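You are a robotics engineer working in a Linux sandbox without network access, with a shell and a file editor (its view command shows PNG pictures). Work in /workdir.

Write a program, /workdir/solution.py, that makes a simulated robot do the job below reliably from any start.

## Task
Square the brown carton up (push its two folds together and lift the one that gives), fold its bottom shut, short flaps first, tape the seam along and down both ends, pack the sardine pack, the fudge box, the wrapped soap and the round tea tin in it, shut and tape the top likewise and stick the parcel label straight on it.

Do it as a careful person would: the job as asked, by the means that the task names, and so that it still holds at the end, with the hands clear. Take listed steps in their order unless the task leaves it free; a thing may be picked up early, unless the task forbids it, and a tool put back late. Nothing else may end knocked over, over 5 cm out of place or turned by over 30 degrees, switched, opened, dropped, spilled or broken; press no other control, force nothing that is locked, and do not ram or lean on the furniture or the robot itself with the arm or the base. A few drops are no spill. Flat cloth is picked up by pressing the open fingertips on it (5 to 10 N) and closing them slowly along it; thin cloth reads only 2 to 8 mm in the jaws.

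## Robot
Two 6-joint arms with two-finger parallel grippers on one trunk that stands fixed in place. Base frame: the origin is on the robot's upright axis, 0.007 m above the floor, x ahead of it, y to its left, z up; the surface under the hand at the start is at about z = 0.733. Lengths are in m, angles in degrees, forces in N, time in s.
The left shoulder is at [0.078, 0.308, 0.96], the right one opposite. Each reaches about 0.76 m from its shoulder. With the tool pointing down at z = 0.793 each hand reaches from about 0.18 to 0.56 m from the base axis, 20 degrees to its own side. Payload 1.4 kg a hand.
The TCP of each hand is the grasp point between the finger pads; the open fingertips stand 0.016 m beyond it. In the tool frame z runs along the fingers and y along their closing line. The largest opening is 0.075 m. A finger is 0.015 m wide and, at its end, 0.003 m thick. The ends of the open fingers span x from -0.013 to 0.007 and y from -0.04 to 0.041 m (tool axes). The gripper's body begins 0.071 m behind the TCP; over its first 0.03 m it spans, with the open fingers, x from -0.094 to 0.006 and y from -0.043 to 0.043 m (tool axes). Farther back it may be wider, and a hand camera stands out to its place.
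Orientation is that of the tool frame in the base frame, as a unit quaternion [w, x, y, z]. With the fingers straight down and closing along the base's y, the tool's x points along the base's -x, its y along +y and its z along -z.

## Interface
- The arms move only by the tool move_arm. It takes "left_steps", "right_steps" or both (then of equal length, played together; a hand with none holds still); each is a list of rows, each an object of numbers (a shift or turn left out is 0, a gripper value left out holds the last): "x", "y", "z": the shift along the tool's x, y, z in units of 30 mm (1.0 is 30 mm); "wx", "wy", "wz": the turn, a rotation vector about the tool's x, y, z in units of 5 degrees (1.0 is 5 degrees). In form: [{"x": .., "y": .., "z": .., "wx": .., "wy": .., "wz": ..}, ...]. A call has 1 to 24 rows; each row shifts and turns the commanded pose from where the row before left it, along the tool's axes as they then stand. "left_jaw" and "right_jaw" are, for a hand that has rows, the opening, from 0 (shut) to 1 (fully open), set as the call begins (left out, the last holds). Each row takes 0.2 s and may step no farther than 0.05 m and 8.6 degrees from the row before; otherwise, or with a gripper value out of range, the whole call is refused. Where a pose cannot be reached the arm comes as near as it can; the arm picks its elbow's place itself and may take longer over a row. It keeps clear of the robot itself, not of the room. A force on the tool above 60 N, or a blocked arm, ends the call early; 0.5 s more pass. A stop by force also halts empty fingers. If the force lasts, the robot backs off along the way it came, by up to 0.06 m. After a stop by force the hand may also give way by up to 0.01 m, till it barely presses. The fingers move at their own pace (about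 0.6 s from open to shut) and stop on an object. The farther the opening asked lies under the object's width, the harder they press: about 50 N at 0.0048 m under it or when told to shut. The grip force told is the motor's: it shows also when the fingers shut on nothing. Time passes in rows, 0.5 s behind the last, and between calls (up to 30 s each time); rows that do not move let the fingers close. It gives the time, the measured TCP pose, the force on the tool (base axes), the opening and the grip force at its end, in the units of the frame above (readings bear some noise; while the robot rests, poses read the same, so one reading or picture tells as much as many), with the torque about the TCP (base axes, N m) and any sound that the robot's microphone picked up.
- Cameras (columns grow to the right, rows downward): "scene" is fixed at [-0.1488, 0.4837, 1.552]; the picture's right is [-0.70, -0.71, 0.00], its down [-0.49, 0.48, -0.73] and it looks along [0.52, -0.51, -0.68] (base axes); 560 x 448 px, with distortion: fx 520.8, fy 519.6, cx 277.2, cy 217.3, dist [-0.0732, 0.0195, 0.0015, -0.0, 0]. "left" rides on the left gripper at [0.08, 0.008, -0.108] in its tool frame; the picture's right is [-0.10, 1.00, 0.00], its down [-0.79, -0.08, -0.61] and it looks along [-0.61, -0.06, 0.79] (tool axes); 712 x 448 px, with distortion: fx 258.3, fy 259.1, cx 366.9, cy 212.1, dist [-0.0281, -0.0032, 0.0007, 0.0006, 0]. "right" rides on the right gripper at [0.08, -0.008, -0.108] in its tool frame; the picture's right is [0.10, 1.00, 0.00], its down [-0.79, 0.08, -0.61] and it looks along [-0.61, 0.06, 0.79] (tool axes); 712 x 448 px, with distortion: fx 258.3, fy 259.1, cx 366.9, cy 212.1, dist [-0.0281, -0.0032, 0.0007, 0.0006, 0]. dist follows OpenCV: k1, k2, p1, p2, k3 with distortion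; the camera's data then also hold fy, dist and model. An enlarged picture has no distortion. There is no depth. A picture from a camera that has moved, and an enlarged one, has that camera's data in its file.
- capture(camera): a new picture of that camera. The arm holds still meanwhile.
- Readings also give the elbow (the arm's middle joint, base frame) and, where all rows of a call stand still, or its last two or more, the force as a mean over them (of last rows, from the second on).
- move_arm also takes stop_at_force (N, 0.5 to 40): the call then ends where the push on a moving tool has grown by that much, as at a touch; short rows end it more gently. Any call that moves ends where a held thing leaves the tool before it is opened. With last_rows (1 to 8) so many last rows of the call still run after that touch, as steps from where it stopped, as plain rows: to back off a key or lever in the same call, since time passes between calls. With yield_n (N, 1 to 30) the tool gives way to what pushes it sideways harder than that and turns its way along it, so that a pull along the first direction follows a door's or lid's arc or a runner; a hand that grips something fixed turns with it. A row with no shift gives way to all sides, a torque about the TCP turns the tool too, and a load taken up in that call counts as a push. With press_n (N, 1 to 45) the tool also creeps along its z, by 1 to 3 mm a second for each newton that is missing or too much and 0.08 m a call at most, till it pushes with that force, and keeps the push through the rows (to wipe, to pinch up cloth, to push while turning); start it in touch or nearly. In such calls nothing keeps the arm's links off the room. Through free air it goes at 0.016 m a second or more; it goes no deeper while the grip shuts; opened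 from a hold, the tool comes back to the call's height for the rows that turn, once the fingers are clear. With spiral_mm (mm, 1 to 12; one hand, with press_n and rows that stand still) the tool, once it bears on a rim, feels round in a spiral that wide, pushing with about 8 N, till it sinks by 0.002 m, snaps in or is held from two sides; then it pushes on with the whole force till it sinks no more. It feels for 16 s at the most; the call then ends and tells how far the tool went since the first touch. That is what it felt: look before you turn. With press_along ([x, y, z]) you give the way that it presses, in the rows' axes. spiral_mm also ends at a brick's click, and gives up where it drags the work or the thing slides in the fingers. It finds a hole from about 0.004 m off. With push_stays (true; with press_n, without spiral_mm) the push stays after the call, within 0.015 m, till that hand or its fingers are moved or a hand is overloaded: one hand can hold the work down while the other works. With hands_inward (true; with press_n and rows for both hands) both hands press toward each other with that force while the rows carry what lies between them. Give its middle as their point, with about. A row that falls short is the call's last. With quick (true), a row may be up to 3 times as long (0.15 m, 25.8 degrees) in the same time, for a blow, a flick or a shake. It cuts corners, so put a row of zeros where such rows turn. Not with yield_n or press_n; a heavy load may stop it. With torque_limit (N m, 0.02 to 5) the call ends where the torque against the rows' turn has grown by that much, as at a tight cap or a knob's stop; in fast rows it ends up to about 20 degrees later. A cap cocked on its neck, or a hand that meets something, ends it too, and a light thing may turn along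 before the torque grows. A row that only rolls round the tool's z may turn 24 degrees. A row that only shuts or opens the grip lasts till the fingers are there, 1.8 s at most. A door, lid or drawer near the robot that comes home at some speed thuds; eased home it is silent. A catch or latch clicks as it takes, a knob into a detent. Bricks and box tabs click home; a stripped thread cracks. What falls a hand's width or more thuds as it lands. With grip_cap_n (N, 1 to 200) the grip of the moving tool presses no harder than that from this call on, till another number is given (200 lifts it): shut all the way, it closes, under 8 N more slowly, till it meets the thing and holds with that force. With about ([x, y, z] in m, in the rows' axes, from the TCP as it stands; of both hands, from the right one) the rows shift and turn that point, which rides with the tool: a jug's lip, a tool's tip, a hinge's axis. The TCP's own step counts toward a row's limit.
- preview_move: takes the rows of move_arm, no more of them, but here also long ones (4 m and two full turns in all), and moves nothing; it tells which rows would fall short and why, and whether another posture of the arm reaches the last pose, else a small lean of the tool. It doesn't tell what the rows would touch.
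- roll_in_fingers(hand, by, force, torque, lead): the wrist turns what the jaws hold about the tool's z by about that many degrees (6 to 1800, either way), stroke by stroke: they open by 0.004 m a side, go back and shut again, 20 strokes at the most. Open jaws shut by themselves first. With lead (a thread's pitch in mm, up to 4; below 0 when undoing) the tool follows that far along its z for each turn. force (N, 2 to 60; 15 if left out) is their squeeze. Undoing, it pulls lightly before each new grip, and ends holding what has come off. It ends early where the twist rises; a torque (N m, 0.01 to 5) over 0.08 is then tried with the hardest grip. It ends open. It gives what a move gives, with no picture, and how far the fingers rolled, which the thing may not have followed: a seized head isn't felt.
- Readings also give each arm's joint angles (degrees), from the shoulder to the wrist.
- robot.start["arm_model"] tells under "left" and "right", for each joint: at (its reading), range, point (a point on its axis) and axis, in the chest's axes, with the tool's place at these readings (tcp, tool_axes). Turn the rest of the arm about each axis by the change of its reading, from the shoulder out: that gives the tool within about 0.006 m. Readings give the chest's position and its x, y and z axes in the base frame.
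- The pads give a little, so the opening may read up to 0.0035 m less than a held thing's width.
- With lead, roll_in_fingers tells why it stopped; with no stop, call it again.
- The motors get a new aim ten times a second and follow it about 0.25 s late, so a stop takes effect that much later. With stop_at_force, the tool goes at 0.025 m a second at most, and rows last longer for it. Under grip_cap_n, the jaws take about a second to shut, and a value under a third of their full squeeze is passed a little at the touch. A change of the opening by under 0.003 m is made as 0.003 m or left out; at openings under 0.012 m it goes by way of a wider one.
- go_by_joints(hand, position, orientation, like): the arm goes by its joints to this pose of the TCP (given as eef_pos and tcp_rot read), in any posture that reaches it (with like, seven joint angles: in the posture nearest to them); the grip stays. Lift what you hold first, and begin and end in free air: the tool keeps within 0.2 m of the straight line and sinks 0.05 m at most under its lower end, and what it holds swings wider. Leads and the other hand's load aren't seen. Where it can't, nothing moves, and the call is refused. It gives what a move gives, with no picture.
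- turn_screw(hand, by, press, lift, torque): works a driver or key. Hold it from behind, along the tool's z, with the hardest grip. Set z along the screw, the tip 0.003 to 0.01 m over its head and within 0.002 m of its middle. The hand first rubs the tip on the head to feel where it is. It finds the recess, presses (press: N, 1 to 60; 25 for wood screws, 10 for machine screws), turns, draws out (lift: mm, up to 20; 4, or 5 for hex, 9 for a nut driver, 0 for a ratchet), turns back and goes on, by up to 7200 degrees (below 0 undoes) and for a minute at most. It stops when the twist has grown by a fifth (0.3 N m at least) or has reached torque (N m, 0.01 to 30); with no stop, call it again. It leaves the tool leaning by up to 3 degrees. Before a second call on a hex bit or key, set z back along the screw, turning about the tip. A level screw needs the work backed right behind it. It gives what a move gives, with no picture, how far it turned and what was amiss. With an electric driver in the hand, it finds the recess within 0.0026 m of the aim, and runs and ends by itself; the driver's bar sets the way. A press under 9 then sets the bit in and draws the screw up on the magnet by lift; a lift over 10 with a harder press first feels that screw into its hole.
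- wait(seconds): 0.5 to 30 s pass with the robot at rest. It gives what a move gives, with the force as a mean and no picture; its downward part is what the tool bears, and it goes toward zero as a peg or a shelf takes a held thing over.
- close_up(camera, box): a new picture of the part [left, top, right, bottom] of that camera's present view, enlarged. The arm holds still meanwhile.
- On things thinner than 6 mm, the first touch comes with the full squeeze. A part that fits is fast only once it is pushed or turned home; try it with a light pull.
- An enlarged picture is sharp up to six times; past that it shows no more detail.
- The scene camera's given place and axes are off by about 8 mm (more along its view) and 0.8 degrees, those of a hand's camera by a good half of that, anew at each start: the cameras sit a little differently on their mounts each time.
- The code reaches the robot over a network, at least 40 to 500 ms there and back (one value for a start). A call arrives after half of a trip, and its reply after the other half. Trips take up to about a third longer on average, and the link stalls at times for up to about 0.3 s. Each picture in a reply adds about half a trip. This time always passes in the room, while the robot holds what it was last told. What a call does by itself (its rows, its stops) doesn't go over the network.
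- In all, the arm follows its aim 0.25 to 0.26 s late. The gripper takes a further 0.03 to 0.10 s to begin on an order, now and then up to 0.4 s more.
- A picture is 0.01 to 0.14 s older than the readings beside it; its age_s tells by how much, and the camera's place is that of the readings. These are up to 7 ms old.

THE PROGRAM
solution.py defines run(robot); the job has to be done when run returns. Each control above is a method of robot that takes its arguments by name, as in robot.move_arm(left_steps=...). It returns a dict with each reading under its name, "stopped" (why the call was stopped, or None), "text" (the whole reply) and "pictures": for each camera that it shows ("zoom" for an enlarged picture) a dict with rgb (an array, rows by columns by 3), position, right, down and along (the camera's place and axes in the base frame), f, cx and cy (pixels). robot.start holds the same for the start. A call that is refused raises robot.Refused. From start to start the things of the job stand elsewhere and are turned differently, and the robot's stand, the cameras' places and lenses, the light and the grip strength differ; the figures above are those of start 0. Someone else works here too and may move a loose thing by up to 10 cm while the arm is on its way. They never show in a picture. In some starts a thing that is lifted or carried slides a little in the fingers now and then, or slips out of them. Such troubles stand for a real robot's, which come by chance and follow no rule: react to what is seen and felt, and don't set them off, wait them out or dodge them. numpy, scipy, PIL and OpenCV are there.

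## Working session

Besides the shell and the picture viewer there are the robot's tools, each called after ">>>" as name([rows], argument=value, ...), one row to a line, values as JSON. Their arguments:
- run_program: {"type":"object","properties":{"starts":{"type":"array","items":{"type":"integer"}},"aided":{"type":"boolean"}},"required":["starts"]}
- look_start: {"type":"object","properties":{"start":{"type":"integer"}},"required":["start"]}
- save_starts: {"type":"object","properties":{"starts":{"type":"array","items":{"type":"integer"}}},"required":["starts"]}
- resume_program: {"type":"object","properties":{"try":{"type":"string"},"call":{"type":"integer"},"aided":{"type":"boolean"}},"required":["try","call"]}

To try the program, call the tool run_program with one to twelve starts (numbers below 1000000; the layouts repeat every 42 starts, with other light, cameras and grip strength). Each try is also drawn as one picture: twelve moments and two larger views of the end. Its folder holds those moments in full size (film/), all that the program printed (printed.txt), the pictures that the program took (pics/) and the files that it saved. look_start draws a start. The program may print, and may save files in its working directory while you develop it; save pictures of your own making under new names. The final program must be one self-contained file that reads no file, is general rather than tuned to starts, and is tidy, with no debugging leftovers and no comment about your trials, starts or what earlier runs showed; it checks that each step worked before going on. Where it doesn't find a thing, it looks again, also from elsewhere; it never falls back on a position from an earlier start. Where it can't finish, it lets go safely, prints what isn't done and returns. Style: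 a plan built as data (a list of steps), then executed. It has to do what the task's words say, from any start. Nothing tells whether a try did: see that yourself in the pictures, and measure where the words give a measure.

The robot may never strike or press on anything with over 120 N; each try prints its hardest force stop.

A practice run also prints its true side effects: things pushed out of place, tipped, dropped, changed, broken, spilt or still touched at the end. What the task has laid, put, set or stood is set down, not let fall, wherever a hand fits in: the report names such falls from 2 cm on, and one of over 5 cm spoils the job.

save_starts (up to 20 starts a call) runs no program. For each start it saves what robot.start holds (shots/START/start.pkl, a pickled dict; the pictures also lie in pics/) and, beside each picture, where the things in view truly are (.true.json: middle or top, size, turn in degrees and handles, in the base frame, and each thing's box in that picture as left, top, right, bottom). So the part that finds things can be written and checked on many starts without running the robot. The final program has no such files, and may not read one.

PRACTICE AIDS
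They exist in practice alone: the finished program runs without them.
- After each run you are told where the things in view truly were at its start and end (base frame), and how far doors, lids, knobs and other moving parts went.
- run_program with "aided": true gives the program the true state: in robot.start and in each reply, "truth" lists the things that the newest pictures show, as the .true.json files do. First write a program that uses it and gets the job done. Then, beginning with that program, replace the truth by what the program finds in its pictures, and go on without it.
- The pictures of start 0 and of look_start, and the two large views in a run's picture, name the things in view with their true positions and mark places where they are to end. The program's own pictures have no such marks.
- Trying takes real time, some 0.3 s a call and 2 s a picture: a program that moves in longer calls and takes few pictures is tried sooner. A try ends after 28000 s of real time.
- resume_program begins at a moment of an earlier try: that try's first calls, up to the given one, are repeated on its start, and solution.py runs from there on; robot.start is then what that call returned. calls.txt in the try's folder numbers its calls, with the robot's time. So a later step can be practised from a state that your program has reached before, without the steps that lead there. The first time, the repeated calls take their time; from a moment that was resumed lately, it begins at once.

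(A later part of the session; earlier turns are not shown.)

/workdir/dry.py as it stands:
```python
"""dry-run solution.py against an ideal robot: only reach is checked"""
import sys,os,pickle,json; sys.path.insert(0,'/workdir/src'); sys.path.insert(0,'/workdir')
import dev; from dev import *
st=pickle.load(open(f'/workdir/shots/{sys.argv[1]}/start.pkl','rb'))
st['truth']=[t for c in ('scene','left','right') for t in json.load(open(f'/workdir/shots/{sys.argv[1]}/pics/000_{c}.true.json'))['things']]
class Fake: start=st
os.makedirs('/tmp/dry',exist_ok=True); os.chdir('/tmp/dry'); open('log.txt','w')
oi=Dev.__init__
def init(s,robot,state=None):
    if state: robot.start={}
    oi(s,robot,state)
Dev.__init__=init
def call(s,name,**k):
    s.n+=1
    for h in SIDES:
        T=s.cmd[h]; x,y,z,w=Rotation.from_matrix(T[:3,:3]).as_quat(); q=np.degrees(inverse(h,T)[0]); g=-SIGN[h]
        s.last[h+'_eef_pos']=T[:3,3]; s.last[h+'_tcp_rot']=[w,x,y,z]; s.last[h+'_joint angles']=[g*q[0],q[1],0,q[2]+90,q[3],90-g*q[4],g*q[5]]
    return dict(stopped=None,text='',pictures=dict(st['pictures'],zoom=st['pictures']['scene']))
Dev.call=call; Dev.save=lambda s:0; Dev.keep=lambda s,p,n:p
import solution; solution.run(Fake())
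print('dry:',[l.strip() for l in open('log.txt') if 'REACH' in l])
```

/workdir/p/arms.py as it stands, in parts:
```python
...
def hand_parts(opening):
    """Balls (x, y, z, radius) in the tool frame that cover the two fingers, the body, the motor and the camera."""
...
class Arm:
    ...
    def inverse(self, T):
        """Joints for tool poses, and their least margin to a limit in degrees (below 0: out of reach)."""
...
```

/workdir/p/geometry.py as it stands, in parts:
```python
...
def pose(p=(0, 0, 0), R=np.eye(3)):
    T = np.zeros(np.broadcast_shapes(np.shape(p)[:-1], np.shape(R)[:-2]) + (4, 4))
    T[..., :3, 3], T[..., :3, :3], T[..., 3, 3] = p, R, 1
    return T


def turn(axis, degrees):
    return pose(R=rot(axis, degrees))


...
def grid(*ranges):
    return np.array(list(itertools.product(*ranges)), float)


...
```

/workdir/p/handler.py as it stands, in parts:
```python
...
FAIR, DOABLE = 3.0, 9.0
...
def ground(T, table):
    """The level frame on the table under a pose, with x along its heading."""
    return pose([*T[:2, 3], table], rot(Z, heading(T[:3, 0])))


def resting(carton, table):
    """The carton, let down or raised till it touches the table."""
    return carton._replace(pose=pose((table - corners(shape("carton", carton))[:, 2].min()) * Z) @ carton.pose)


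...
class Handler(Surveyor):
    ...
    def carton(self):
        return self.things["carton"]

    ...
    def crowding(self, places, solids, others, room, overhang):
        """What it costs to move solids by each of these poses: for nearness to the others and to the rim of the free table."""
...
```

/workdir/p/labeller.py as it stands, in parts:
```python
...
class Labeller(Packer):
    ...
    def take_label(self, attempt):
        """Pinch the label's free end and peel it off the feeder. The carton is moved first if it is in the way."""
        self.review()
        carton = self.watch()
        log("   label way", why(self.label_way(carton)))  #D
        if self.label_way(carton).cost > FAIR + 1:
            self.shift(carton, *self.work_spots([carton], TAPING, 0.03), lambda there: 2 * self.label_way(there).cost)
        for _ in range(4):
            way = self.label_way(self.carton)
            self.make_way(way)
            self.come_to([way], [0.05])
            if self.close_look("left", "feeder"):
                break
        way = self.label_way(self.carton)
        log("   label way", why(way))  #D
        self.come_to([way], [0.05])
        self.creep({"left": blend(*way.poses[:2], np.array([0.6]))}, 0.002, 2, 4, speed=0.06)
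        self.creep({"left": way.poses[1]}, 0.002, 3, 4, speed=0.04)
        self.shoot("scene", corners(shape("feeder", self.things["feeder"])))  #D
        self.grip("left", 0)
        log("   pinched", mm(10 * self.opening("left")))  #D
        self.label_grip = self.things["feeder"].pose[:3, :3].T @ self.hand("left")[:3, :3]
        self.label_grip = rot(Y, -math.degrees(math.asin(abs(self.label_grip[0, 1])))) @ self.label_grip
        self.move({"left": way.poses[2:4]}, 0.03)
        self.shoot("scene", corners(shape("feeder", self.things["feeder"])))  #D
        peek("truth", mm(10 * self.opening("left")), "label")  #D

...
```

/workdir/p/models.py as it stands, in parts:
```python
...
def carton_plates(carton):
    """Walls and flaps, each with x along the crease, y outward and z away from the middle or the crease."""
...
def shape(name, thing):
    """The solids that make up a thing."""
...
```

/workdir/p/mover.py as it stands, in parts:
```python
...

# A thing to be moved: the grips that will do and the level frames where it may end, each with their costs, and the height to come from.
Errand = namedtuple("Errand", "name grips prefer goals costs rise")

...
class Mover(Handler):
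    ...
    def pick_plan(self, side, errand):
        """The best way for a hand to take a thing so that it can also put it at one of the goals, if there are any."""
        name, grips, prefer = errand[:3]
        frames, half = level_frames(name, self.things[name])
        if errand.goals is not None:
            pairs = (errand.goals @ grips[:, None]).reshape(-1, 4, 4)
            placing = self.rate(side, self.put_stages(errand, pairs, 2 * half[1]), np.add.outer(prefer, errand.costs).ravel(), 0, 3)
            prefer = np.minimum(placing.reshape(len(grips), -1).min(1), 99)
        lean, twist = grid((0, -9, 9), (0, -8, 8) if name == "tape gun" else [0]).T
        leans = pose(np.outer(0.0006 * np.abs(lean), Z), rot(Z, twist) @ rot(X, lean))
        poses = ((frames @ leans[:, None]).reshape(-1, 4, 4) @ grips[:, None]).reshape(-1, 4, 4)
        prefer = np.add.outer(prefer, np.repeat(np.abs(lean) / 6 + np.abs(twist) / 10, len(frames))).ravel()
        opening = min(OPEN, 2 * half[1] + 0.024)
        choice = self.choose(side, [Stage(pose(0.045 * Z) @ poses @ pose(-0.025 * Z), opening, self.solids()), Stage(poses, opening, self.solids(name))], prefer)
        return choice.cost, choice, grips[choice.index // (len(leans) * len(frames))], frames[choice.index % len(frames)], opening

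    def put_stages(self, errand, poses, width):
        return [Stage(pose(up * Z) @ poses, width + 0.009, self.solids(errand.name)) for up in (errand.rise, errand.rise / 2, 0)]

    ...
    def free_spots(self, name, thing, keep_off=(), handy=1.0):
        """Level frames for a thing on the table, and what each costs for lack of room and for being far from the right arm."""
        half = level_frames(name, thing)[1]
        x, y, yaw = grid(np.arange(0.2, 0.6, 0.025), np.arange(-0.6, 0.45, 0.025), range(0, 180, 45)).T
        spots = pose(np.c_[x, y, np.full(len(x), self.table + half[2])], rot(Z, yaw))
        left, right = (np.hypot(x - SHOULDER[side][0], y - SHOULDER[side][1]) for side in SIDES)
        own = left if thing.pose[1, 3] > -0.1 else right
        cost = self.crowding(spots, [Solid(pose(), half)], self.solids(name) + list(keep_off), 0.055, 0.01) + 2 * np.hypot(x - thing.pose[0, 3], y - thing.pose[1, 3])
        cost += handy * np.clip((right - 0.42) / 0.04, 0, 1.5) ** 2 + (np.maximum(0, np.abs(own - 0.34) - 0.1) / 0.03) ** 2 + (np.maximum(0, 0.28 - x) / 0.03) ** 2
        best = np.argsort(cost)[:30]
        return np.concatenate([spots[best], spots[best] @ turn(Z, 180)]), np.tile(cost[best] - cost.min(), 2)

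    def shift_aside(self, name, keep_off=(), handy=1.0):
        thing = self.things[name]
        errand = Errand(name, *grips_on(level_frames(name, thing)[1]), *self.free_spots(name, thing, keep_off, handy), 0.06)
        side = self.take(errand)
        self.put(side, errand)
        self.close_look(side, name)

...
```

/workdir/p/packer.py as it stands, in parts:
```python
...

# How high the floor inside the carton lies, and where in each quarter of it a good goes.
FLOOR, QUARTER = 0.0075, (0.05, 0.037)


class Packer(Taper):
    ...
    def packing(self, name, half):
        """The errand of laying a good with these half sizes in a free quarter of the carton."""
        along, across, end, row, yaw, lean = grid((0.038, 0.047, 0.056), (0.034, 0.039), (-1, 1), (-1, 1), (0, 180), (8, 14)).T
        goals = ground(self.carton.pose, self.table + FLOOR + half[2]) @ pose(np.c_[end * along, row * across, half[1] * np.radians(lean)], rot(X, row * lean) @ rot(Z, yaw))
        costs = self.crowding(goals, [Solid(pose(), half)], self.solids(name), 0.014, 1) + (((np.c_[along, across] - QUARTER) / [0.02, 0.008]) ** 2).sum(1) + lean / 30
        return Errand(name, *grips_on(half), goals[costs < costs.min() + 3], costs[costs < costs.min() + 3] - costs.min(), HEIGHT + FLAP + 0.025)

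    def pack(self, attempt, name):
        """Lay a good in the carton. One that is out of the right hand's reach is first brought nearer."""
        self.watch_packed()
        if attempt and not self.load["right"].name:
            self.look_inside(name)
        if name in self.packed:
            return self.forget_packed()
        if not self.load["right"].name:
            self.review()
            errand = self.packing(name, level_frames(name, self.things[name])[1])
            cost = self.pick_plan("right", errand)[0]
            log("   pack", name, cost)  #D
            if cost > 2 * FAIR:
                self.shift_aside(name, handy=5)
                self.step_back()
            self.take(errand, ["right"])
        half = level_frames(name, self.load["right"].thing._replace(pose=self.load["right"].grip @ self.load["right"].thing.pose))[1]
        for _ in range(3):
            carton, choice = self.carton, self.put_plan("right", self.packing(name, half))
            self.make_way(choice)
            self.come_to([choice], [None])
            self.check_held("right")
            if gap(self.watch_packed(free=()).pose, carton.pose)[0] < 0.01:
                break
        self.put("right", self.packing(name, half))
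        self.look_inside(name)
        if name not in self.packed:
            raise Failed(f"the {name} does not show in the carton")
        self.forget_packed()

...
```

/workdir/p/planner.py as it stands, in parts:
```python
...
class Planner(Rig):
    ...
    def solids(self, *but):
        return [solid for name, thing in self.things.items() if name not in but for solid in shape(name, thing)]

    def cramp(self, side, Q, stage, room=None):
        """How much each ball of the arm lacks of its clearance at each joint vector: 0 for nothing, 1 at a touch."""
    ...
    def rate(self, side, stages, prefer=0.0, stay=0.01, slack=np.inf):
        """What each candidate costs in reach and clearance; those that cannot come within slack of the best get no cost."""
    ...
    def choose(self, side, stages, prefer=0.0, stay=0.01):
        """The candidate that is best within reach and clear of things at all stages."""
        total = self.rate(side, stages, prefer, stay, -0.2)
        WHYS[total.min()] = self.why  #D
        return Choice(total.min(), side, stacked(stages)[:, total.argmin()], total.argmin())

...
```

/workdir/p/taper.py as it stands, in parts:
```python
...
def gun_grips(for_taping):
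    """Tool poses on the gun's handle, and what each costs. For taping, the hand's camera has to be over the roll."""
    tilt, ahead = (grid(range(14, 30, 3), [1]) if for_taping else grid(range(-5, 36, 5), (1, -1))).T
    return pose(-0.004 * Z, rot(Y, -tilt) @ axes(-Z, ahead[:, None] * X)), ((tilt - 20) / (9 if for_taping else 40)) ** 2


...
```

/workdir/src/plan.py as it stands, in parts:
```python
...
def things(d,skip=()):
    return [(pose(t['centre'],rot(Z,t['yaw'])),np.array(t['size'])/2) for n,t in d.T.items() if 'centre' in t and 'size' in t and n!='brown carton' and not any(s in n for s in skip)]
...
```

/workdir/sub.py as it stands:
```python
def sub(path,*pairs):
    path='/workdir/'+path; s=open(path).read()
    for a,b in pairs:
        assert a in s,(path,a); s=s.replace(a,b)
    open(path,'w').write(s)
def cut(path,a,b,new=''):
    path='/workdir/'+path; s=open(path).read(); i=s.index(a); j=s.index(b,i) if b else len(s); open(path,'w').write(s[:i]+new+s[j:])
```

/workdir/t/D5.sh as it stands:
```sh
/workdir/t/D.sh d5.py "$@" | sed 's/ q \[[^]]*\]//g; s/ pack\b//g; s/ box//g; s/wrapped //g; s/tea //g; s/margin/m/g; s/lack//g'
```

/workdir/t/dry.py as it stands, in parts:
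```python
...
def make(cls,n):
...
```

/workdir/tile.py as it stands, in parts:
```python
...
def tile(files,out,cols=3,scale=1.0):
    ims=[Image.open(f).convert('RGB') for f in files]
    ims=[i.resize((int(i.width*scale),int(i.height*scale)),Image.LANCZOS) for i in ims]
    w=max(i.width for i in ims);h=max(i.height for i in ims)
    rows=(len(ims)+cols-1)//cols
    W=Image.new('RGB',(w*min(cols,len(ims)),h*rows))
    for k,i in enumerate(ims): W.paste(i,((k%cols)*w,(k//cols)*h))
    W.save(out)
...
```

```bash
cd /workdir && python3 - <<'E'
from sub import *
sub('p/packer.py',
('''# How high the floor inside the carton lies, and where in each quarter of it a good goes.
FLOOR, QUARTER = 0.0075, (0.05, 0.037)
''','''# How high the floor inside the carton lies. Where the goods go, in their order: how far towards an end, and how far away from the robot.
FLOOR, BERTHS = 0.0075, ((0.056, 0.043), (0.056, 0.046), (0.042, -0.026), (0.04, -0.026))
'''),
('''        """The errand of laying a good with these half sizes in a free quarter of the carton."""
        along, across, end, row, yaw, lean = grid((0.038, 0.047, 0.056), (0.034, 0.039), (-1, 1), (-1, 1), (0, 180), (8, 14)).T
        goals = ground(self.carton.pose, self.table + FLOOR + half[2]) @ pose(np.c_[end * along, row * across, half[1] * np.radians(lean)], rot(X, row * lean) @ rot(Z, yaw))
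        costs = self.crowding(goals, [Solid(pose(), half)], self.solids(name), 0.014, 1) + (((np.c_[along, across] - QUARTER) / [0.02, 0.008]) ** 2).sum(1) + lean / 30
''','''        """The errand of laying a good with these half sizes at about the next berth."""
        along, across = BERTHS[len(self.packed)]
        du, dv, end, yaw, lean = grid((-0.016, -0.008, 0, 0.008), (-0.005, 0, 0.005), (-1, 1), (0, 180), (8, 14) if across > 0 else (-6, 0, 6)).T
        floor = ground(self.carton.pose, self.table + FLOOR + half[2]) @ turn(Z, 180 * (self.carton.pose[0, 1] < 0))
        goals = floor @ pose(np.c_[end * (along + du), across + dv, half[1] * np.radians(np.abs(lean))], rot(X, lean) @ rot(Z, yaw))
        costs = self.crowding(goals, [Solid(pose(), half)], self.solids(name), 0.012, 1) + (du / 0.016) ** 2 + (dv / 0.007) ** 2 + np.abs(lean) / 30
'''))
E
cat t/d5.py; cat t/D.sh; t/D5.sh "turn,pack,put,label,shift,stick,FAIL,pick" "(0,3,5)" "(2,9,16)"
```

```text
from d2 import *
from labeller import *
class P(Labeller):
    def look_inside(s,name): s.packed[name]=s.things[name]._replace(pose=inv(s.carton.pose)@s.things[name].pose); s.step_back('right')
for n in eval(sys.argv[1]):
    print('==',n); j=squared(P,n); c=j.carton; print(mm(c.pose[:2,3]),round(heading(c.pose[:3,0])))
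    j.things['carton']=bent(j.carton,{(w,'bottom'):90 for w in WALLS}); attempt(j,'turn_over')
    for name in GOODS:
        if not attempt(j,'pack',name): j.load={k:Load() for k in SIDES}; j.things.pop(name,0); j.forget_packed()
    c=bent(j.carton,{(w,'top'):90 for w in WALLS}); pl,co=j.work_spots([c],TAPING,.0125); j.things['carton']=c._replace(pose=pl[co.argmin()]@c.pose)
    if attempt(j,'take_label'): attempt(j,'stick_label')
#!/bin/bash
# D.sh script keywords : dry run on all layouts
export OPENBLAS_NUM_THREADS=1; cd /workdir/t
python3 $1 "${3:-(0,1,2,3,5,6,7)}" $2 > /tmp/a 2>&1 & python3 $1 "${4:-(8,9,10,11,16,18)}" $2 > /tmp/b 2>&1; wait; cat /tmp/a /tmp/b | paste -sd'|' | sed 's/==/\n/g; s/  */ /g'

 0|[ 390. -200.] 116| turn 0.657 ((l 0) (r 0.1)) [390 -200] 116| sardine 3.04| pick sardine ((right 3.04 m 41  [0 0]))| put sardine ((r 2.4)) [445 -226 762]| fudge 6.34| pick fudge ((l 1.2))| put fudge ((l 0.8)) [250 -25 750]| pick fudge ((right 6.23 m 40  [0 0.3]))| put fudge ((right 3.8 m 25  [0 0.5 0.9])) [399 -125 763]| soap 6.34| pick soap ((left 2.89 m 52  [0 0.1]))| put soap ((l 0.6)) [250 -25 746]| pick soap ((right 4.83 m 32  [0 0.1]))| put soap ((right 3.36 m 18  [0 0.8 0.8])) [356 -179 756]| tin 7.94| pick tin ((l 0))| put tin ((l 0.1)) [300 50 754]| pick tin ((right 7.94 m 34  [0 0]))| put tin ((right 5.11 m 19  [0 0.9 1.1])) [384 -247 764]| label way ((left 3.5 m 8  [0 0 0 0 0 0.7 0.6 0.2 0]))| label way ((left 3.39 m 8  [0 0 0 0 0 0.7 0.6 0.2 0]))| stick ((left 2.8 m 8  [0 0.7 0.6 0.2 0]) (r 0))|
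 3| pick fudge ((r 0.3))| put fudge ((r 0.2)) [300 75 759]| pick soap ((r 0.3))| put soap ((r 0.3)) [250 0 756]|[ 390. -220.] 116| turn 1.01 ((l 0) (r 0.1)) [390 -220] 116| sardine 4.09| pick sardine ((right 4.09 m 3  [0 0.2]))| put sardine ((r 2.2)) [449 -254 768]| fudge 4.04| pick fudge ((right 4.04 m 14  [0 0]))| put fudge ((right 3.45 m 25  [0 0.5 0.9])) [402 -152 772]| soap 5.06| pick soap ((right 5.06 m 37  [0 0.2]))| put soap ((right 4.64 m 18  [0 1 1])) [345 -186 766]| tin 4.52| pick tin ((right 4.52 m 15  [0 0]))| put tin ((right 3.87 m 12  [0 0.6 0.8])) [383 -277 769]| label way ((left 3.77 m 13  [0 0 0 0 0 0.7 0.6 0.2 0]))| label way ((left 3.68 m 13  [0 0 0 0 0 0.7 0.6 0.2 0]))| stick ((l 2.3) (r 0))|
 5| pick fudge ((l 0))| put fudge ((l 0)) [375 50 763]| pick soap ((l 1))| put soap ((l 0.1)) [450 75 760]| pick tin ((r 0.5))| put tin ((r 0)) [350 -25 764]|[ 450. -220.] 116| turn 1.19 ((l 0) (r 0.1)) [430 -220] 116| sardine 56.7| pick sardine ((l 0))| put sardine ((l 0)) [425 200 758]| pick sardine ((right 3.77 m 8  [0 0]))| put sardine ((right 2.53 m 31  [0 0.5 0.7])) [492 -261 771]| fudge 3.92| pick fudge ((right 3.92 m 31  [0.2 0.2]))| put fudge ((right 3.49 m 23  [0 0.5 0.8])) [439 -145 776]| soap 7.62| pick soap ((l 0.5))| put soap ((l 0.4)) [450 100 760]| pick soap ((right 5.36 m 5  [0.1 0]))| put soap ((right 3.46 m 8  [0 0.5 0.7])) [421 -271 770]| tin 4.14| pick tin ((right 4.14 m 28  [0 0]))| put tin ((right 5.21 m 17  [0 0.8 1.1])) [394 -193 774]| label way ((left 2.6 m 14  [0.6 0 0 0 0 0.7 0.6 0.2 0]))| label way ((l 2.5))| stick ((l 2.4) (r 0.1))|
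 2|[ 390. -220.] 116| turn 0.917 ((l 0) (r 0.1)) [390 -220] 116| sardine 3| pick sardine ((right 3 m 13  [0 0]))| put sardine ((r 2.2)) [449 -254 768]| fudge 4.22| pick fudge ((right 4.22 m 41  [0 0.4]))| put fudge ((right 3.1 m 25  [0 0.4 0.8])) [402 -152 773]| soap 26.9| pick soap ((l 0.3))| put soap ((l 0)) [325 25 755]| pick soap ((right 4.95 m 28  [0 0]))| put soap ((right 4.64 m 18  [0 1 1])) [345 -186 765]| tin 7.06| pick tin ((l 0.1))| put tin ((l 0.1)) [325 25 759]| pick tin ((right 3.73 m 21  [0 0]))| put tin ((right 3.53 m 10  [0 0.6 0.8])) [380 -270 769]| label way ((left 4.36 m 14  [0.4 0.8 0.4 0 0 0.9 0.8 0.7 0]))| shift ((l 0.1) (r 0.3)) [410 -260] 123| label way ((left 3.26 m 14  [0 0.8 0 0 0 0.7 0.7 0.6 0]))| stick ((l 2) (r 0))|
 9|[ 410. -220.] 116| turn 0.18 ((l 0) (r 0.1)) [410 -200] 116| sardine 4.78| pick sardine ((right 4.78 m 11  [0 0]))| put sardine ((r 2.3)) [469 -234 768]| fudge 42| pick fudge ((l 0))| put fudge ((l 0)) [275 50 757]| pick fudge ((right 3.93 m 55  [0 0]))| put fudge ((right 3.65 m 23  [0 0.5 0.9])) [422 -132 770]| soap 10.3| pick soap ((l 0))| put soap ((l 0)) [300 25 754]| pick soap ((right 3.5 m 39  [0 0]))| put soap ((right 3.35 m 18  [0 0.8 0.8])) [373 -171 764]| tin 66.6| pick tin ((l 0.1))| put tin ((l 0)) [300 25 759]| pick tin ((right 4.08 m 24  [0 0]))| put tin ((right 4.11 m 5  [0 0.5 0.8])) [400 -250 769]| label way ((left 2.63 m 12  [0 0 0 0 0 0.7 0.6 0.2 0]))| label way ((left 2.54 m 12  [0 0 0 0 0 0.7 0.6 0.2 0]))| stick ((l 2.4) (r 0.1))|
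 16| pick fudge ((l 0))| put fudge ((l 0)) [350 75 754]| pick tin ((l 0.3))| put tin ((l 0)) [375 175 755]|[ 410. -200.] 116| turn 0.238 ((l 0) (r 0.1)) [410 -200] 116| sardine 14.1| pick sardine ((left 3.29 m 35  [0 0]))| put sardine ((l 2.2)) [350 -25 749]| pick sardine ((right 9.31 m 55  [0.8 1.1]))|FAILED the right hand s reach or room| fudge 3.12| pick fudge ((right 3.12 m 42  [0.5 0.2]))| put fudge ((r 1.8)) [465 -226 767]| soap 137| pick soap ((l 0.6))| put soap ((l 0)) [350 0 748]| pick soap ((right 3.75 m 49  [0.1 0]))| put soap ((right 3.56 m 25  [0 0.4 0.8])) [419 -125 762]| tin 5.12| pick tin ((right 5.12 m 14  [0 0]))| put tin ((right 4.19 m 16  [0 0.8 0.9])) [373 -171 766]| label way ((left 2.5 m 14  [0 0 0 0 0 0.7 0.6 0.2 0]))| label way ((l 2.4))| stick ((l 2.2) (r 0.1))
```

```bash
cd /workdir && cat t/d2.py t/dry.py p/trace_dev.py && grep -n "def take_gun" -A32 p/taper.py && grep -n "def work_spots" -A16 p/former.py
```

```text
from dry import *
from taper import *
import trace_dev,os
trace_dev.hooks['log']=lambda s: print(s) if any(k in s for k in sys.argv[2].split(',')) else None
def squared(cls,n):
    j=make(cls,n); f=f'/tmp/sq{n}.pkl'
    if not os.path.exists(f):
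        j.lay_handy(0); j.open_up(0); j.square(0); pickle.dump(j.things,open(f,'wb'))
    j.things=pickle.load(open(f,'rb')); j.step_back(); return j
def attempt(j,name,*a):
    try: getattr(j,name)(0,*a); return True
    except Failed as e: print('FAILED',name,e); j.step_back()
if __name__=='__main__':
  for n in eval(sys.argv[1]):
    print('==',n); j=squared(Taper,n); t=time.time(); c=j.carton; print(mm(c.pose[:2,3]),round(heading(c.pose[:3,0])))
    j.things['carton']=bent(c,{(w,'bottom'):75 for w in SHORT}); attempt(j,'fold_long','bottom')
    j.things['carton']=bent(c,{(w,'bottom'):90 if w in SHORT else 50 for w in WALLS})._replace(pose=c.pose@turn(Z,8)); attempt(j,'set_handy')
    attempt(j,'tape','bottom'); attempt(j,'return_gun')
    j.things['carton']=bent(j.carton,{(w,'bottom'):90 for w in WALLS}); attempt(j,'turn_over')
from common import *
from survey import *
import copy
LAY=pickle.load(open('/workdir/t/lay.pkl','rb')); st=pickle.load(open('/workdir/shots/9/start.pkl','rb'))
def make(cls,n):
    class Fake:
        start=st; Refused=KeyError; t=0
        def move_arm(s,**k):
            s.t+=.7+.2*max([len(b) for a,b in k.items() if 'steps' in a]+[0]); r=dict(j.reply,stopped=None,text='',time=s.t)
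            for h in SIDES:
                T=AS_READ[h].forward(j.aim[h]); r[h+'_eef_pos']=T[:3,3]; r[h+'_tcp_rot']=np.roll(Rotation.from_matrix(T[:3,:3]).as_quat(),1)
                if h+'_jaw' in k: r[h+'_grip_width']=max(k[h+'_jaw']*.075,getattr(j,'fake_width',.003))
            return r
        wait=move_arm
    class Dry(cls):
        def shoot(s,*a,**k): pass
        look=shoot
        def watch(s,*g,**k):
            if g: s.things['carton']=g[0]
            return s.carton
        def close_look(s,side,name): j.fake_width=2*GOODS[name][1][1] if name in GOODS else .022; return True
        def review(s): pass
        def check_held(s,side): pass
        def pinch(s,*a): j.fake_width=.003; cls.pinch(s,*a)
    j=Dry(Fake()); j.table,j.things=copy.deepcopy(LAY[n]); j.home=dict(j.things)
    feet=corners([s for s in j.solids() if s.colour]); j.free=cv2.convexHull(feet[feet[:,2]<j.table+.02,:2].astype(np.float32))[:,0].astype(float)
    j.step_back(); return j
def from_ck(cls,path):
    j=make(cls,3)
    with open('/workdir/runs/'+path,'rb') as f: pickle.load(f); d=pickle.load(f)[0]
    j.__dict__.update(d); return j
"""development-only tracing (lines that use it end in #D and are stripped by build.py)"""
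import numpy as np
np.set_printoptions(precision=3, suppress=True, linewidth=200)
hooks={}
def _f(a):
    if isinstance(a,(float,np.floating)): return '%.3g'%a
    if isinstance(a,np.ndarray): return '['+' '.join('%.3g'%round(float(v),3) for v in a.ravel())+']'
    if isinstance(a,(list,tuple)): return '('+' '.join(_f(v) for v in a)+')'
    if isinstance(a,dict): return ' '.join(f'{k}:{_f(v)}' for k,v in a.items())
    return str(a)
def log(*a):
    s=' '.join(_f(v) for v in a)
    if 'log' in hooks: hooks['log'](s)
    else: print(s)
def mm(v): return (np.asarray(v,float)*1000).round()
def peek(what,*a,**k):
    if what in hooks: return hooks[what](*a,**k)
WHYS={}
def why(*cs,over=2.5): return [WHYS.get(c.cost) if c.cost>over else (c.side[0],round(c.cost,1)) for c in cs if c]
40:    def take_gun(self):
41-        """Take the gun for taping. If the wrist cannot do so where it lies, lay it more handily first."""
42-        errand = Errand("tape gun", *gun_grips(True), None, None, None)
43-        if self.pick_plan("right", errand)[0] > FAIR:
44-            steps = grid(np.arange(-0.12, 0.05, 0.02), np.arange(0, 0.13, 0.02), range(-10, 51, 10))
45-            goals, costs = self.gun_places(steps)
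46-            costs += self.rate("right", [Stage(goals @ errand.grips[2], OPEN, self.solids("tape gun"))], stay=0) + np.linalg.norm(steps / [0.15, 0.15, 90], axis=1)
47-            best = np.argsort(costs)[:20]
48-            aside = Errand("tape gun", *gun_grips(False), goals[best], costs[best] - costs.min(), 0.06)
49-            self.put(self.take(aside, ["right"]), aside)
50-        self.take(errand, ["right"])
51-
52-    def return_gun(self, attempt):
53-        """Lay the gun back where it belongs; by way of another grip, if the wrist cannot do so with this one."""
54-        steps = grid(np.arange(-0.12, 0.05, 0.01), np.arange(-0.02, 0.13, 0.01), range(-15, 51, 5))
55-        goals, costs = self.gun_places(steps)
56-        amiss = np.linalg.norm(steps / [0.028, 0.028, 17], axis=1)
57-        near = Errand("tape gun", *gun_grips(False), goals, costs - costs.min() + np.minimum(amiss, 1) ** 2 + 2 * (amiss > 1) + 0.1 * amiss, 0.06)
58-        if self.load["right"].name:
59-            self.check_held("right")
60-            self.put("right", near)
61-            self.close_look("right", "tape gun")
62-        for again in (True, False):
63-            far, turned = gap(*(gun.pose @ pose(GUN_MIDDLE) for gun in (self.things["tape gun"], self.home["tape gun"])))
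64-            log("   gun is off by", mm(far), turned)  #D
65-            if far < 0.035 and turned < 21:
66-                return
67-            if again:
68-                home = near._replace(goals=goals[amiss < 1], costs=amiss[amiss < 1] ** 2)
69-                self.put(self.take(home, ["right"]), home)
70-                self.close_look("right", "tape gun")
71-        raise Failed("the tape gun is not back in its place")
72-
194:    def work_spots(self, cartons, yaw=FOLDING, step=0.02, yaws=None, but=()):
195-        """Moves for the standing carton in these states, and what each costs for lack of room and of reach. The first leaves it in place."""
196-        B = sheared(cartons[0], 90).pose
197-        steps = np.r_[[[*(B[:2, 3] - WORK_SPOT), heading(B[:3, 0])]], grid(*[np.arange(-4, 5) * step] * 2, yaws or yaw + np.arange(-3, 4) * 200 * step)]
198-        places = pose(np.c_[WORK_SPOT + steps[:, :2], np.zeros(len(steps))], rot(Z, wrap(steps[:, 2] - steps[0, 2], 180))) @ pose(-B[:3, 3] * [1, 1, 0])
199-        unhandy = ((steps[:, :2] / 0.045) ** 2).sum(1) + np.minimum((wrap(steps[:, 2] - yaw, 180) / 6) ** 2, 4)
200-        return places, np.max([self.crowding(places, shape("carton", c), self.solids("carton", *but), 0.045, 0.03) for c in cartons], 0) + unhandy * min(1, 0.02 / step) ** 2
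201-
202-    def pinch(self, carton, choices):
203-        self.come_to(choices, (PINCH, PINCH))
204-        self.check_still(carton)
205-        self.creep({c.side: c.poses[1] for c in choices}, 0.004, 2, 5)
206-        for c in choices:
207-            if not 0.0012 < self.grip(c.side, 0) < 0.0065:
208-                raise Failed("the jaws missed the flap")
209-
210-    def take_through(self, cartons, choices, numbers):
```

```bash
cd /workdir && cat > t/map5.py <<'E'
from dry import *
from labeller import *
j=make(Labeller,9); j.things={'carton':j.carton}; j.aim={k:np.radians([0,20,10,50,0,0]) for k in SIDES}
def who(side,P,stage,names):
    q=j.arms[side].inverse(P)[0]; out=[]
    hand=np.vstack(hand_parts(stage.opening))
    for nm,s in names.items():
        l=j.cramp(side,q[None],stage._replace(solids=[s]))[0]; k=l.argmax()
        if l[k]>.45: out.append((nm,round(l[k],1),tuple(mm(hand[k]).astype(int).tolist()) if k<len(hand) else 'arm%d'%(k-len(hand))))
    return out
for x,y,yaw in ((.39,-.2,116),(.39,-.2,100),(.39,-.2,85)):
    c=resting(Thing(pose([x,y,0],rot(Z,yaw)),np.array([90.]+[0]*4+[90]*4)),j.table); j.things={'carton':c}; j.packed={}
    print(x,y,yaw)
    for name in GOODS:
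        half=np.array(GOODS[name][1]); e=j.packing(name,half); pairs=(e.goals@e.grips[:,None]).reshape(-1,4,4)
        st=j.put_stages(e,pairs,2*half[1]); ch=j.choose('right',st,np.add.outer(e.prefer,e.costs).ravel(),0)
        g=e.grips[ch.index//len(e.goals)]; G=e.goals[ch.index%len(e.goals)]; w=WHYS[ch.cost]
        names=dict(carton_plates(c)); names.update({n:shape(n,j.things[n])[0] for n in j.packed})
        print('  ',name,'%.1f m%d tilt %d'%(ch.cost,w[3],np.degrees(np.arcsin(g[0,2]))),mm((inv(c.pose)@G)[:2,3]),'tool',(c.pose[:3,:3].T@ch.poses[2][:3,:3])[:,[0,2]].T.round(2).tolist(),who('right',ch.poses[2],st[2],names))
        j.packed[name]=j.things[name]=Thing(ground(G,j.table+FLOOR+half[2]),np.ones(1))
E
cd t; OPENBLAS_NUM_THREADS=1 python3 map5.py | sed 's/np.float64//g'
```

```text
0.39 -0.2 116
   sardine pack 2.5 m30 tilt 24 [-56. -38.] tool [[0.91, -0.1, -0.39], [-0.41, -0.22, -0.89]] [('front', (0.6), (-7, 44, -60, 12)), (('front', 'top'), (0.6), (-7, 44, -60, 12))]
   fudge box 3.9 m24 tilt 18 [ 56. -41.] tool [[-0.95, -0.07, -0.3], [0.31, -0.23, -0.92]] [('left', (0.7), (-72, 40, -60, 12)), ('front', (0.6), (-7, -40, -60, 12)), (('left', 'top'), (0.8), (-80, 29, -85, 16)), (('front', 'top'), (0.9), 'arm8')]
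   wrapped soap 3.4 m18 tilt 6 [42. 21.] tool [[0.99, -0.01, -0.1], [-0.1, -0.1, -0.99]] [('back', (0.8), (-72, -41, -60, 12)), (('left', 'top'), (0.8), (88, 0, -118, 18)), (('back', 'top'), (0.7), (-72, -41, -60, 12)), ('fudge box', (0.5), (1, 33, -1, 4))]
   tea tin 3.8 m6 tilt 12 [-40.  31.] tool [[0.98, 0.02, -0.21], [-0.21, 0.1, -0.97]] [('back', (0.7), (-7, -42, -60, 12)), (('back', 'top'), (0.7), (-7, -42, -60, 12)), (('right', 'top'), (0.6), (-80, 29, -85, 16)), (('front', 'top'), (0.7), 'arm8')]
0.39 -0.2 100
   sardine pack 2.5 m30 tilt 24 [ 56. -38.] tool [[-0.91, -0.1, -0.39], [0.41, -0.22, -0.89]] [('front', (0.6), (-7, -44, -60, 12)), (('front', 'top'), (0.6), (-7, -44, -60, 12))]
   fudge box 3.7 m24 tilt 18 [-56. -41.] tool [[0.95, -0.07, -0.3], [-0.31, -0.23, -0.92]] [('right', (0.7), (-72, -40, -60, 12)), ('front', (0.6), (-7, 40, -60, 12)), (('right', 'top'), (0.8), (-80, 29, -85, 16)), (('front', 'top'), (0.9), 'arm8')]
   wrapped soap 3.4 m18 tilt 6 [-42.  21.] tool [[-0.99, -0.01, -0.1], [0.1, -0.1, -0.99]] [('back', (0.8), (-72, 41, -60, 12)), (('back', 'top'), (0.7), (-72, 41, -60, 12)), (('right', 'top'), (0.8), (88, 0, -118, 18)), ('fudge box', (0.5), (1, -33, -1, 4))]
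   tea tin 4.0 m5 tilt 12 [40. 31.] tool [[-0.98, 0.02, -0.21], [0.21, 0.1, -0.97]] [('back', (0.7), (-7, 42, -60, 12)), (('left', 'top'), (0.6), (-80, 29, -85, 16)), (('back', 'top'), (0.7), (-7, 42, -60, 12)), (('front', 'top'), (0.8), 'arm8')]
0.39 -0.2 85
   sardine pack 2.5 m35 tilt 24 [ 56. -38.] tool [[-0.91, -0.1, -0.39], [0.41, -0.22, -0.89]] [('front', (0.6), (-7, -44, -60, 12)), (('front', 'top'), (0.6), (-7, -44, -60, 12))]
   fudge box 3.0 m27 tilt 12 [-64. -41.] tool [[-0.98, -0.05, -0.2], [0.21, -0.24, -0.95]] [('front', (0.6), (-7, -40, -60, 12)), (('right', 'top'), (0.7), (45, 0, -122, 8)), (('front', 'top'), (0.7), 'arm8')]
   wrapped soap 2.5 m15 tilt 24 [42. 31.] tool [[-0.91, 0.04, -0.4], [0.41, 0.1, -0.91]] [('back', (0.6), (-7, 41, -60, 12)), ('right', (0.6), (88, 0, -118, 18)), (('back', 'top'), (0.6), (-40, 41, -60, 12)), (('right', 'top'), (0.6), (88, 0, -118, 18)), (('front', 'top'), (0.6), 'arm8')]
   tea tin 3.9 m18 tilt 6 [-48.  21.] tool [[-0.99, -0.01, -0.1], [0.1, -0.1, -0.99]] [('back', (0.9), (-72, 42, -60, 12)), (('back', 'top'), (0.8), (-72, 42, -60, 12)), (('right', 'top'), (0.9), (45, 0, -122, 8)), ('fudge box', (0.7), (1, -34, -1, 4))]
```

```bash
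cd /workdir && python3 - <<'E'
from sub import *
sub('p/mover.py',
("prefer = np.minimum(placing.reshape(len(grips), -1).min(1), 99)","prefer = np.minimum(placing.reshape(len(grips), -1).min(1), 99) - errand.tight * min(placing.min(), DOABLE)"),
('''each with their costs, and the height to come from.
Errand = namedtuple("Errand", "name grips prefer goals costs rise")''','''each with their costs;
# the height to come down from; and whether lack of room at the goals has to be put up with.
Errand = namedtuple("Errand", "name grips prefer goals costs rise tight", defaults=(None, None, 0.06, False))'''),
('''        best = np.argsort(cost)[:30]
        return np.concatenate([spots[best], spots[best] @ turn(Z, 180)]), np.tile(cost[best] - cost.min(), 2)
''','''        best = np.argsort(cost)[:200]
        spots = np.array([spots[best], spots[best] @ turn(Z, 180)])
        taking = self.rate("right", [Stage(spots @ pose((0.025 - half[2]) * Z, rot(Y, 162)), OPEN, self.solids(name, *["carton"] * bool(keep_off)))], stay=0)
        cost = cost[best] + handy * np.minimum(taking.reshape(2, -1).min(0) / FAIR, 1)
        best = np.argsort(cost)[:30]
        return np.concatenate(spots[:, best]), np.tile(cost[best] - cost.min(), 2)
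'''),
("and for being far from the right arm","and for being unhandy for the right arm"))
sub('p/packer.py',("HEIGHT + FLAP + 0.025)","HEIGHT + FLAP + 0.025, True)"),("cost > 2 * FAIR","cost > FAIR"))
sub('p/taper.py',('*gun_grips(True), None, None, None)','*gun_grips(True))'),('costs[best] - costs.min(), 0.06)','costs[best] - costs.min())'),('0.1 * amiss, 0.06)','0.1 * amiss)'))
sub('p/mover.py',('keep_off, handy), 0.06)','keep_off, handy))'))
E
t/D5.sh "pack,put,FAIL,pick" | sed 's/(([lr] \([0-2][.0-9]*\)))/\1/g'
```

```text
 0|[ 390. -200.] 116| sardine 0.1| pick sardine 0.1| put sardine 2.4 [445 -226 762]| fudge 2.66| pick fudge ((right 2.66 m 55  [0.4 0.5]))| put fudge ((right 3.61 m 26  [0 0.5 0.9])) [399 -125 763]| soap 3.16| pick soap 2.5| put soap 0.5 [275 -25 746]| pick soap 0.2| put soap ((right 3.35 m 20  [0 0.8 0.8])) [353 -171 756]| tin 0.0682| pick tin 0.1| put tin ((right 5.11 m 19  [0 0.9 1.1])) [384 -247 764]|
 1| pick soap 0.2| put soap 0 [325 50 755]| pick tin 0| put tin 0 [275 -25 762]|[ 410. -220.] 116| sardine 0.866| pick sardine 0.9| put sardine 2.3 [469 -234 770]| fudge 1.9| pick fudge 1.9| put fudge ((right 4.89 m 20  [0 0.5 1])) [422 -132 774]| soap 0.122| pick soap 0.1| put soap ((right 4.6 m 17  [0 1 1.1])) [368 -174 765]| tin 0.0975| pick tin 0.1| put tin ((right 3.84 m 5  [0 0.5 0.8])) [400 -250 772]|
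 2|[ 390. -220.] 116| sardine 0.313| pick sardine 0.3| put sardine 2.2 [449 -254 768]| fudge 0.854| pick fudge 0.9| put fudge ((right 3.1 m 25  [0 0.4 0.8])) [402 -152 773]| soap 22.7| pick soap 0.3| put soap 0 [325 25 755]| pick soap 0.3| put soap ((right 3.52 m 13  [0 0.6 0.8])) [381 -271 765]| tin 16.4| pick tin 0.2| put tin 0 [325 25 759]| pick tin 0.1| put tin ((right 4.56 m 15  [0 1 1.1])) [349 -195 769]|
 3|[ 390. -220.] 116| sardine 1.75| pick sardine 1.8| put sardine 2.2 [449 -254 768]| fudge 0.335| pick fudge 0.3| put fudge ((right 3.45 m 25  [0 0.5 0.9])) [402 -152 772]| soap 1.3| pick soap 1.3| put soap ((right 4.64 m 18  [0 1 1])) [345 -186 766]| tin 1.01| pick tin 1| put tin ((right 3.87 m 12  [0 0.6 0.8])) [383 -277 769]|
 5|[ 450. -220.] 116| sardine 54.7| pick sardine 0| put sardine 0 [425 200 758]| pick sardine 1.7| put sardine ((right 2.53 m 31  [0 0.5 0.7])) [492 -261 771]| fudge 0.358| pick fudge 0.4| put fudge ((right 3.49 m 23  [0 0.5 0.8])) [439 -145 776]| soap 3.72| pick soap 0.1| put soap 0 [425 75 760]| pick soap 0.1| put soap ((right 3.74 m 5  [0 0.5 0.7])) [421 -271 770]| tin 0.0688| pick tin 0.1| put tin ((right 5.21 m 17  [0 0.8 1.1])) [394 -193 774]|
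 6| pick soap 0.1| put soap 0.1 [425 75 762]|[ 390. -200.] 116| sardine 0.113| pick sardine 0.1| put sardine 2.1 [469 -234 775]| fudge 0.413| pick fudge 0.4| put fudge ((right 3.87 m 23  [0 0.5 0.9])) [422 -132 778]| soap 0.986| pick soap 1| put soap ((right 3.89 m 14  [0 0.8 0.9])) [373 -171 772]| tin 34.8| pick tin 0.4| put tin 0 [325 25 767]| pick tin 0.1| put tin ((right 4.13 m 4  [0 0.5 0.8])) [400 -250 777]|
 7| pick fudge 0.1| put fudge 0 [325 25 753]| pick soap 2| put soap 0 [425 25 751]| pick tin 0.1| put tin 0 [275 -300 757]|[ 410. -220.] 116| sardine 1.06| pick sardine 1.1| put sardine 2.3 [489 -254 764]| fudge 0.0738| pick fudge 0.1| put fudge ((right 3.49 m 25  [0 0.5 0.8])) [439 -145 767]| soap 0.0681| pick soap 0.1| put soap ((right 3.45 m 9  [0 0.5 0.8])) [421 -271 761]| tin 0.613| pick tin 0.6| put tin ((right 4.74 m 13  [0 1 1.1])) [389 -195 767]|
 8| pick fudge 0.1| put fudge 0.1 [275 75 767]| pick tin 0.6| put tin 0.1 [350 25 768]|[ 410. -220.] 116| sardine 1.39| pick sardine 1.4| put sardine 2.3 [469 -234 777]| fudge 0.165| pick fudge 0.2| put fudge ((right 3.62 m 21  [0 0.5 0.9])) [422 -132 781]| soap 2.13| pick soap 2.1| put soap ((right 4.46 m 12  [0 1 1])) [368 -174 773]| tin 0.0799| pick tin 0.1| put tin ((right 4.14 m 4  [0 0.5 0.8])) [400 -250 778]|
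 9|[ 410. -220.] 116| sardine 2.46| pick sardine 2.5| put sardine 2.3 [469 -234 768]| fudge 38.2| pick fudge 0| put fudge 0 [275 50 757]| pick fudge 0.1| put fudge ((right 3.65 m 23  [0 0.5 0.9])) [422 -132 770]| soap 6.91| pick soap 0| put soap 0 [300 25 754]| pick soap 0.1| put soap ((right 3.35 m 18  [0 0.8 0.8])) [373 -171 764]| tin 62.6| pick tin 0.1| put tin 0 [300 25 759]| pick tin 0.1| put tin ((right 4.11 m 5  [0 0.5 0.8])) [400 -250 769]|
 10| pick tin 0| put tin 0 [275 0 758]|[ 410. -180.] 116| sardine 2.2| pick sardine 2.2| put sardine 2.2 [469 -234 768]| fudge 0.108| pick fudge 0.1| put fudge ((right 3.63 m 23  [0 0.5 0.9])) [422 -132 771]| soap 7.69| pick soap 0| put soap 0 [250 100 754]| pick soap 0.1| put soap ((right 3.97 m 16  [0 0.8 0.9])) [373 -171 764]| tin 0.099| pick tin 0.1| put tin ((right 5.06 m 5  [0 0.5 0.9])) [400 -250 768]|
 11|[ 430. -180.] 116| sardine 59.1| pick sardine 0.5| put sardine 0 [375 0 746]| pick sardine 0.7| put sardine ((right 3.14 m 25  [0 0.5 0.8])) [440 -133 761]| fudge 2.5| pick fudge ((right 2.5 m 7  [0 0]))| put fudge 2.2 [491 -232 764]| soap 39.7| pick soap 0.4| put soap 0.2 [375 0 746]| pick soap 0.5| put soap ((right 4.41 m 14  [0 1 1])) [425 -249 756]| tin 0.0663| pick tin 0.1| put tin ((right 4.87 m 18  [0 0.9 1.1])) [389 -175 762]|
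 16|[ 410. -200.] 116| sardine 11.1| pick sardine ((left 3.29 m 35  [0 0]))| put sardine 2.2 [350 -25 749]| pick sardine ((right 6.34 m 55  [0.8 1.1]))| put sardine ((right 3.33 m 31  [0 0.8 0.9])) [473 -231 764]| fudge 0.295| pick fudge 0.3| put fudge ((right 3.37 m 25  [0 0.5 0.8])) [422 -132 767]| soap 127| pick soap 0.6| put soap 0 [350 0 748]| pick soap 0.1| put soap ((right 4.26 m 19  [0 1 1])) [368 -174 758]| tin 0.58| pick tin 0.6| put tin ((right 3.68 m 8  [0 0.5 0.8])) [400 -250 766]|
 18| pick fudge 0| put fudge 0 [375 200 768]| pick tin 0| put tin 0 [250 100 769]|[ 390. -200.] 116| sardine 2.83| pick sardine ((right 2.83 m 13  [0 0.6]))| put sardine 2.4 [469 -234 775]| fudge 4.71| pick fudge 0.7| put fudge 0.5 [350 25 768]| pick fudge 0.1| put fudge ((right 3.11 m 20  [0 0.5 0.8])) [422 -132 782]| soap 4.08| pick soap 1.7| put soap 0.1 [325 25 762]| pick soap 0.3| put soap ((right 4.65 m 16  [0 1 1.1])) [368 -174 772]| tin 0.117| pick tin 0.1| put tin ((right 4.02 m 3  [0 0.4 0.7])) [400 -250 780]
```

>>> resume_program(try="073_start3", call=564, aided=true)

```text
start 3: the program ran to its end; ended at 814 s after 18 calls; force stops 0; side effects: gift fudge broken; picture: runs/074_start3/film.png
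truly, at the start (base frame, m): brown carton middle [0.308, -0.283, 0.743], turned -82.0 degrees; sardine pack middle [0.36, 0.131, 0.754], turned 136.0 degrees; brown carton inside top [0.264, -0.289, 0.83], turned -82.0 degrees; fudge box middle [0.373, -0.08, 0.759], turned -121.0 degrees; wrapped soap middle [0.287, -0.016, 0.755], turned 72.0 degrees; round tea tin middle [0.508, 0.089, 0.76], turned -80.0 degrees; parcel label middle [0.537, -0.078, 0.816], turned -112.0 degrees; brown carton left bottom flap middle [0.214, -0.26, 0.75], turned to 0.0 degrees (shut 90.0, open 0.0); brown carton front bottom flap middle [0.215, -0.295, 0.743], turned to 0.0 degrees (shut 90.0, open 0.0); brown carton left wall middle [0.303, -0.248, 0.75], turned to 2.0 degrees (shut 90.0, open 0.0); brown carton back bottom flap middle [0.238, -0.464, 0.753], turned to 0.0 degrees (shut 90.0, open 0.0); brown carton left top flap middle [0.392, -0.236, 0.75], turned to 0.0 degrees (shut 90.0, open 0.0); brown carton back wall middle [0.331, -0.451, 0.753], turned to 178.0 degrees (shut 90.0, open 0.0); brown carton front top flap middle [0.401, -0.27, 0.743], turned to 0.0 degrees (shut 90.0, open 0.0); brown carton right bottom flap middle [0.247, -0.498, 0.746], turned to -0.0 degrees (shut 90.0, open 0.0); brown carton right wall middle [0.336, -0.486, 0.746], turned to 2.0 degrees (shut 90.0, open 0.0)
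truly, at the end (base frame, m): brown carton middle [0.464, -0.177, 0.793], turned -55.0 degrees; sardine pack middle [0.358, 0.121, 0.754], turned 136.0 degrees; fudge box middle [0.349, 0.045, 0.759], turned -43.0 degrees; wrapped soap middle [0.277, -0.002, 0.755], turned 135.0 degrees; round tea tin middle [0.508, 0.089, 0.76], turned -80.0 degrees; parcel label middle [0.537, -0.078, 0.816], turned -112.0 degrees; brown carton left wall middle [0.323, -0.128, 0.793], turned to 89.9 degrees (shut 90.0, open 0.0); brown carton left top flap middle [0.323, -0.128, 0.883], turned to 1.3 degrees (shut 90.0, open 0.0); label feeder middle [0.561, -0.087, 0.779], turned -112.0 degrees; brown carton front top flap middle [0.463, -0.177, 0.887], turned to 1.2 degrees (shut 90.0, open 0.0); brown carton front bottom flap middle [0.429, -0.202, 0.743], turned to 90.2 degrees (shut 90.0, open 0.0); brown carton back wall middle [0.323, -0.277, 0.793], turned to 90.1 degrees (shut 90.0, open 0.0); brown carton back top flap middle [0.323, -0.277, 0.887], turned to 0.3 degrees (shut 90.0, open 0.0); brown carton right bottom flap middle [0.439, -0.291, 0.747], turned to 89.9 degrees (shut 90.0, open 0.0)
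truly, parts that move: brown carton left bottom flap turns from 90 (shut) to 0 (open) degrees: 0 at the start, 0 to 90 on the way, 89.9 at the end; brown carton front bottom flap turns from 90 (shut) to 0 (open) degrees: 0 at the start, 0 to 90.3 on the way, 90.2 at the end; brown carton left wall turns from 90 (shut) to 0 (open) degrees: 2 at the start, 2 to 89.9 on the way, 89.9 at the end; brown carton back bottom flap turns from 90 (shut) to 0 (open) degrees: 0 at the start, 0 to 90.3 on the way, 90.2 at the end; brown carton left top flap turns from 90 (shut) to 0 (open) degrees: 0 at the start, 0 to 1.3 on the way, 1.3 at the end; brown carton back wall turns from 90 (shut) to 0 (open) degrees: 178 at the start, 90.1 to 178 on the way, 90.1 at the end; brown carton front top flap turns from 90 (shut) to 0 (open) degrees: 0 at the start, 0 to 1.2 on the way, 1.2 at the end; brown carton right bottom flap turns from 90 (shut) to 0 (open) degrees: -0 at the start, -0 to 90 on the way, 89.9 at the end
```

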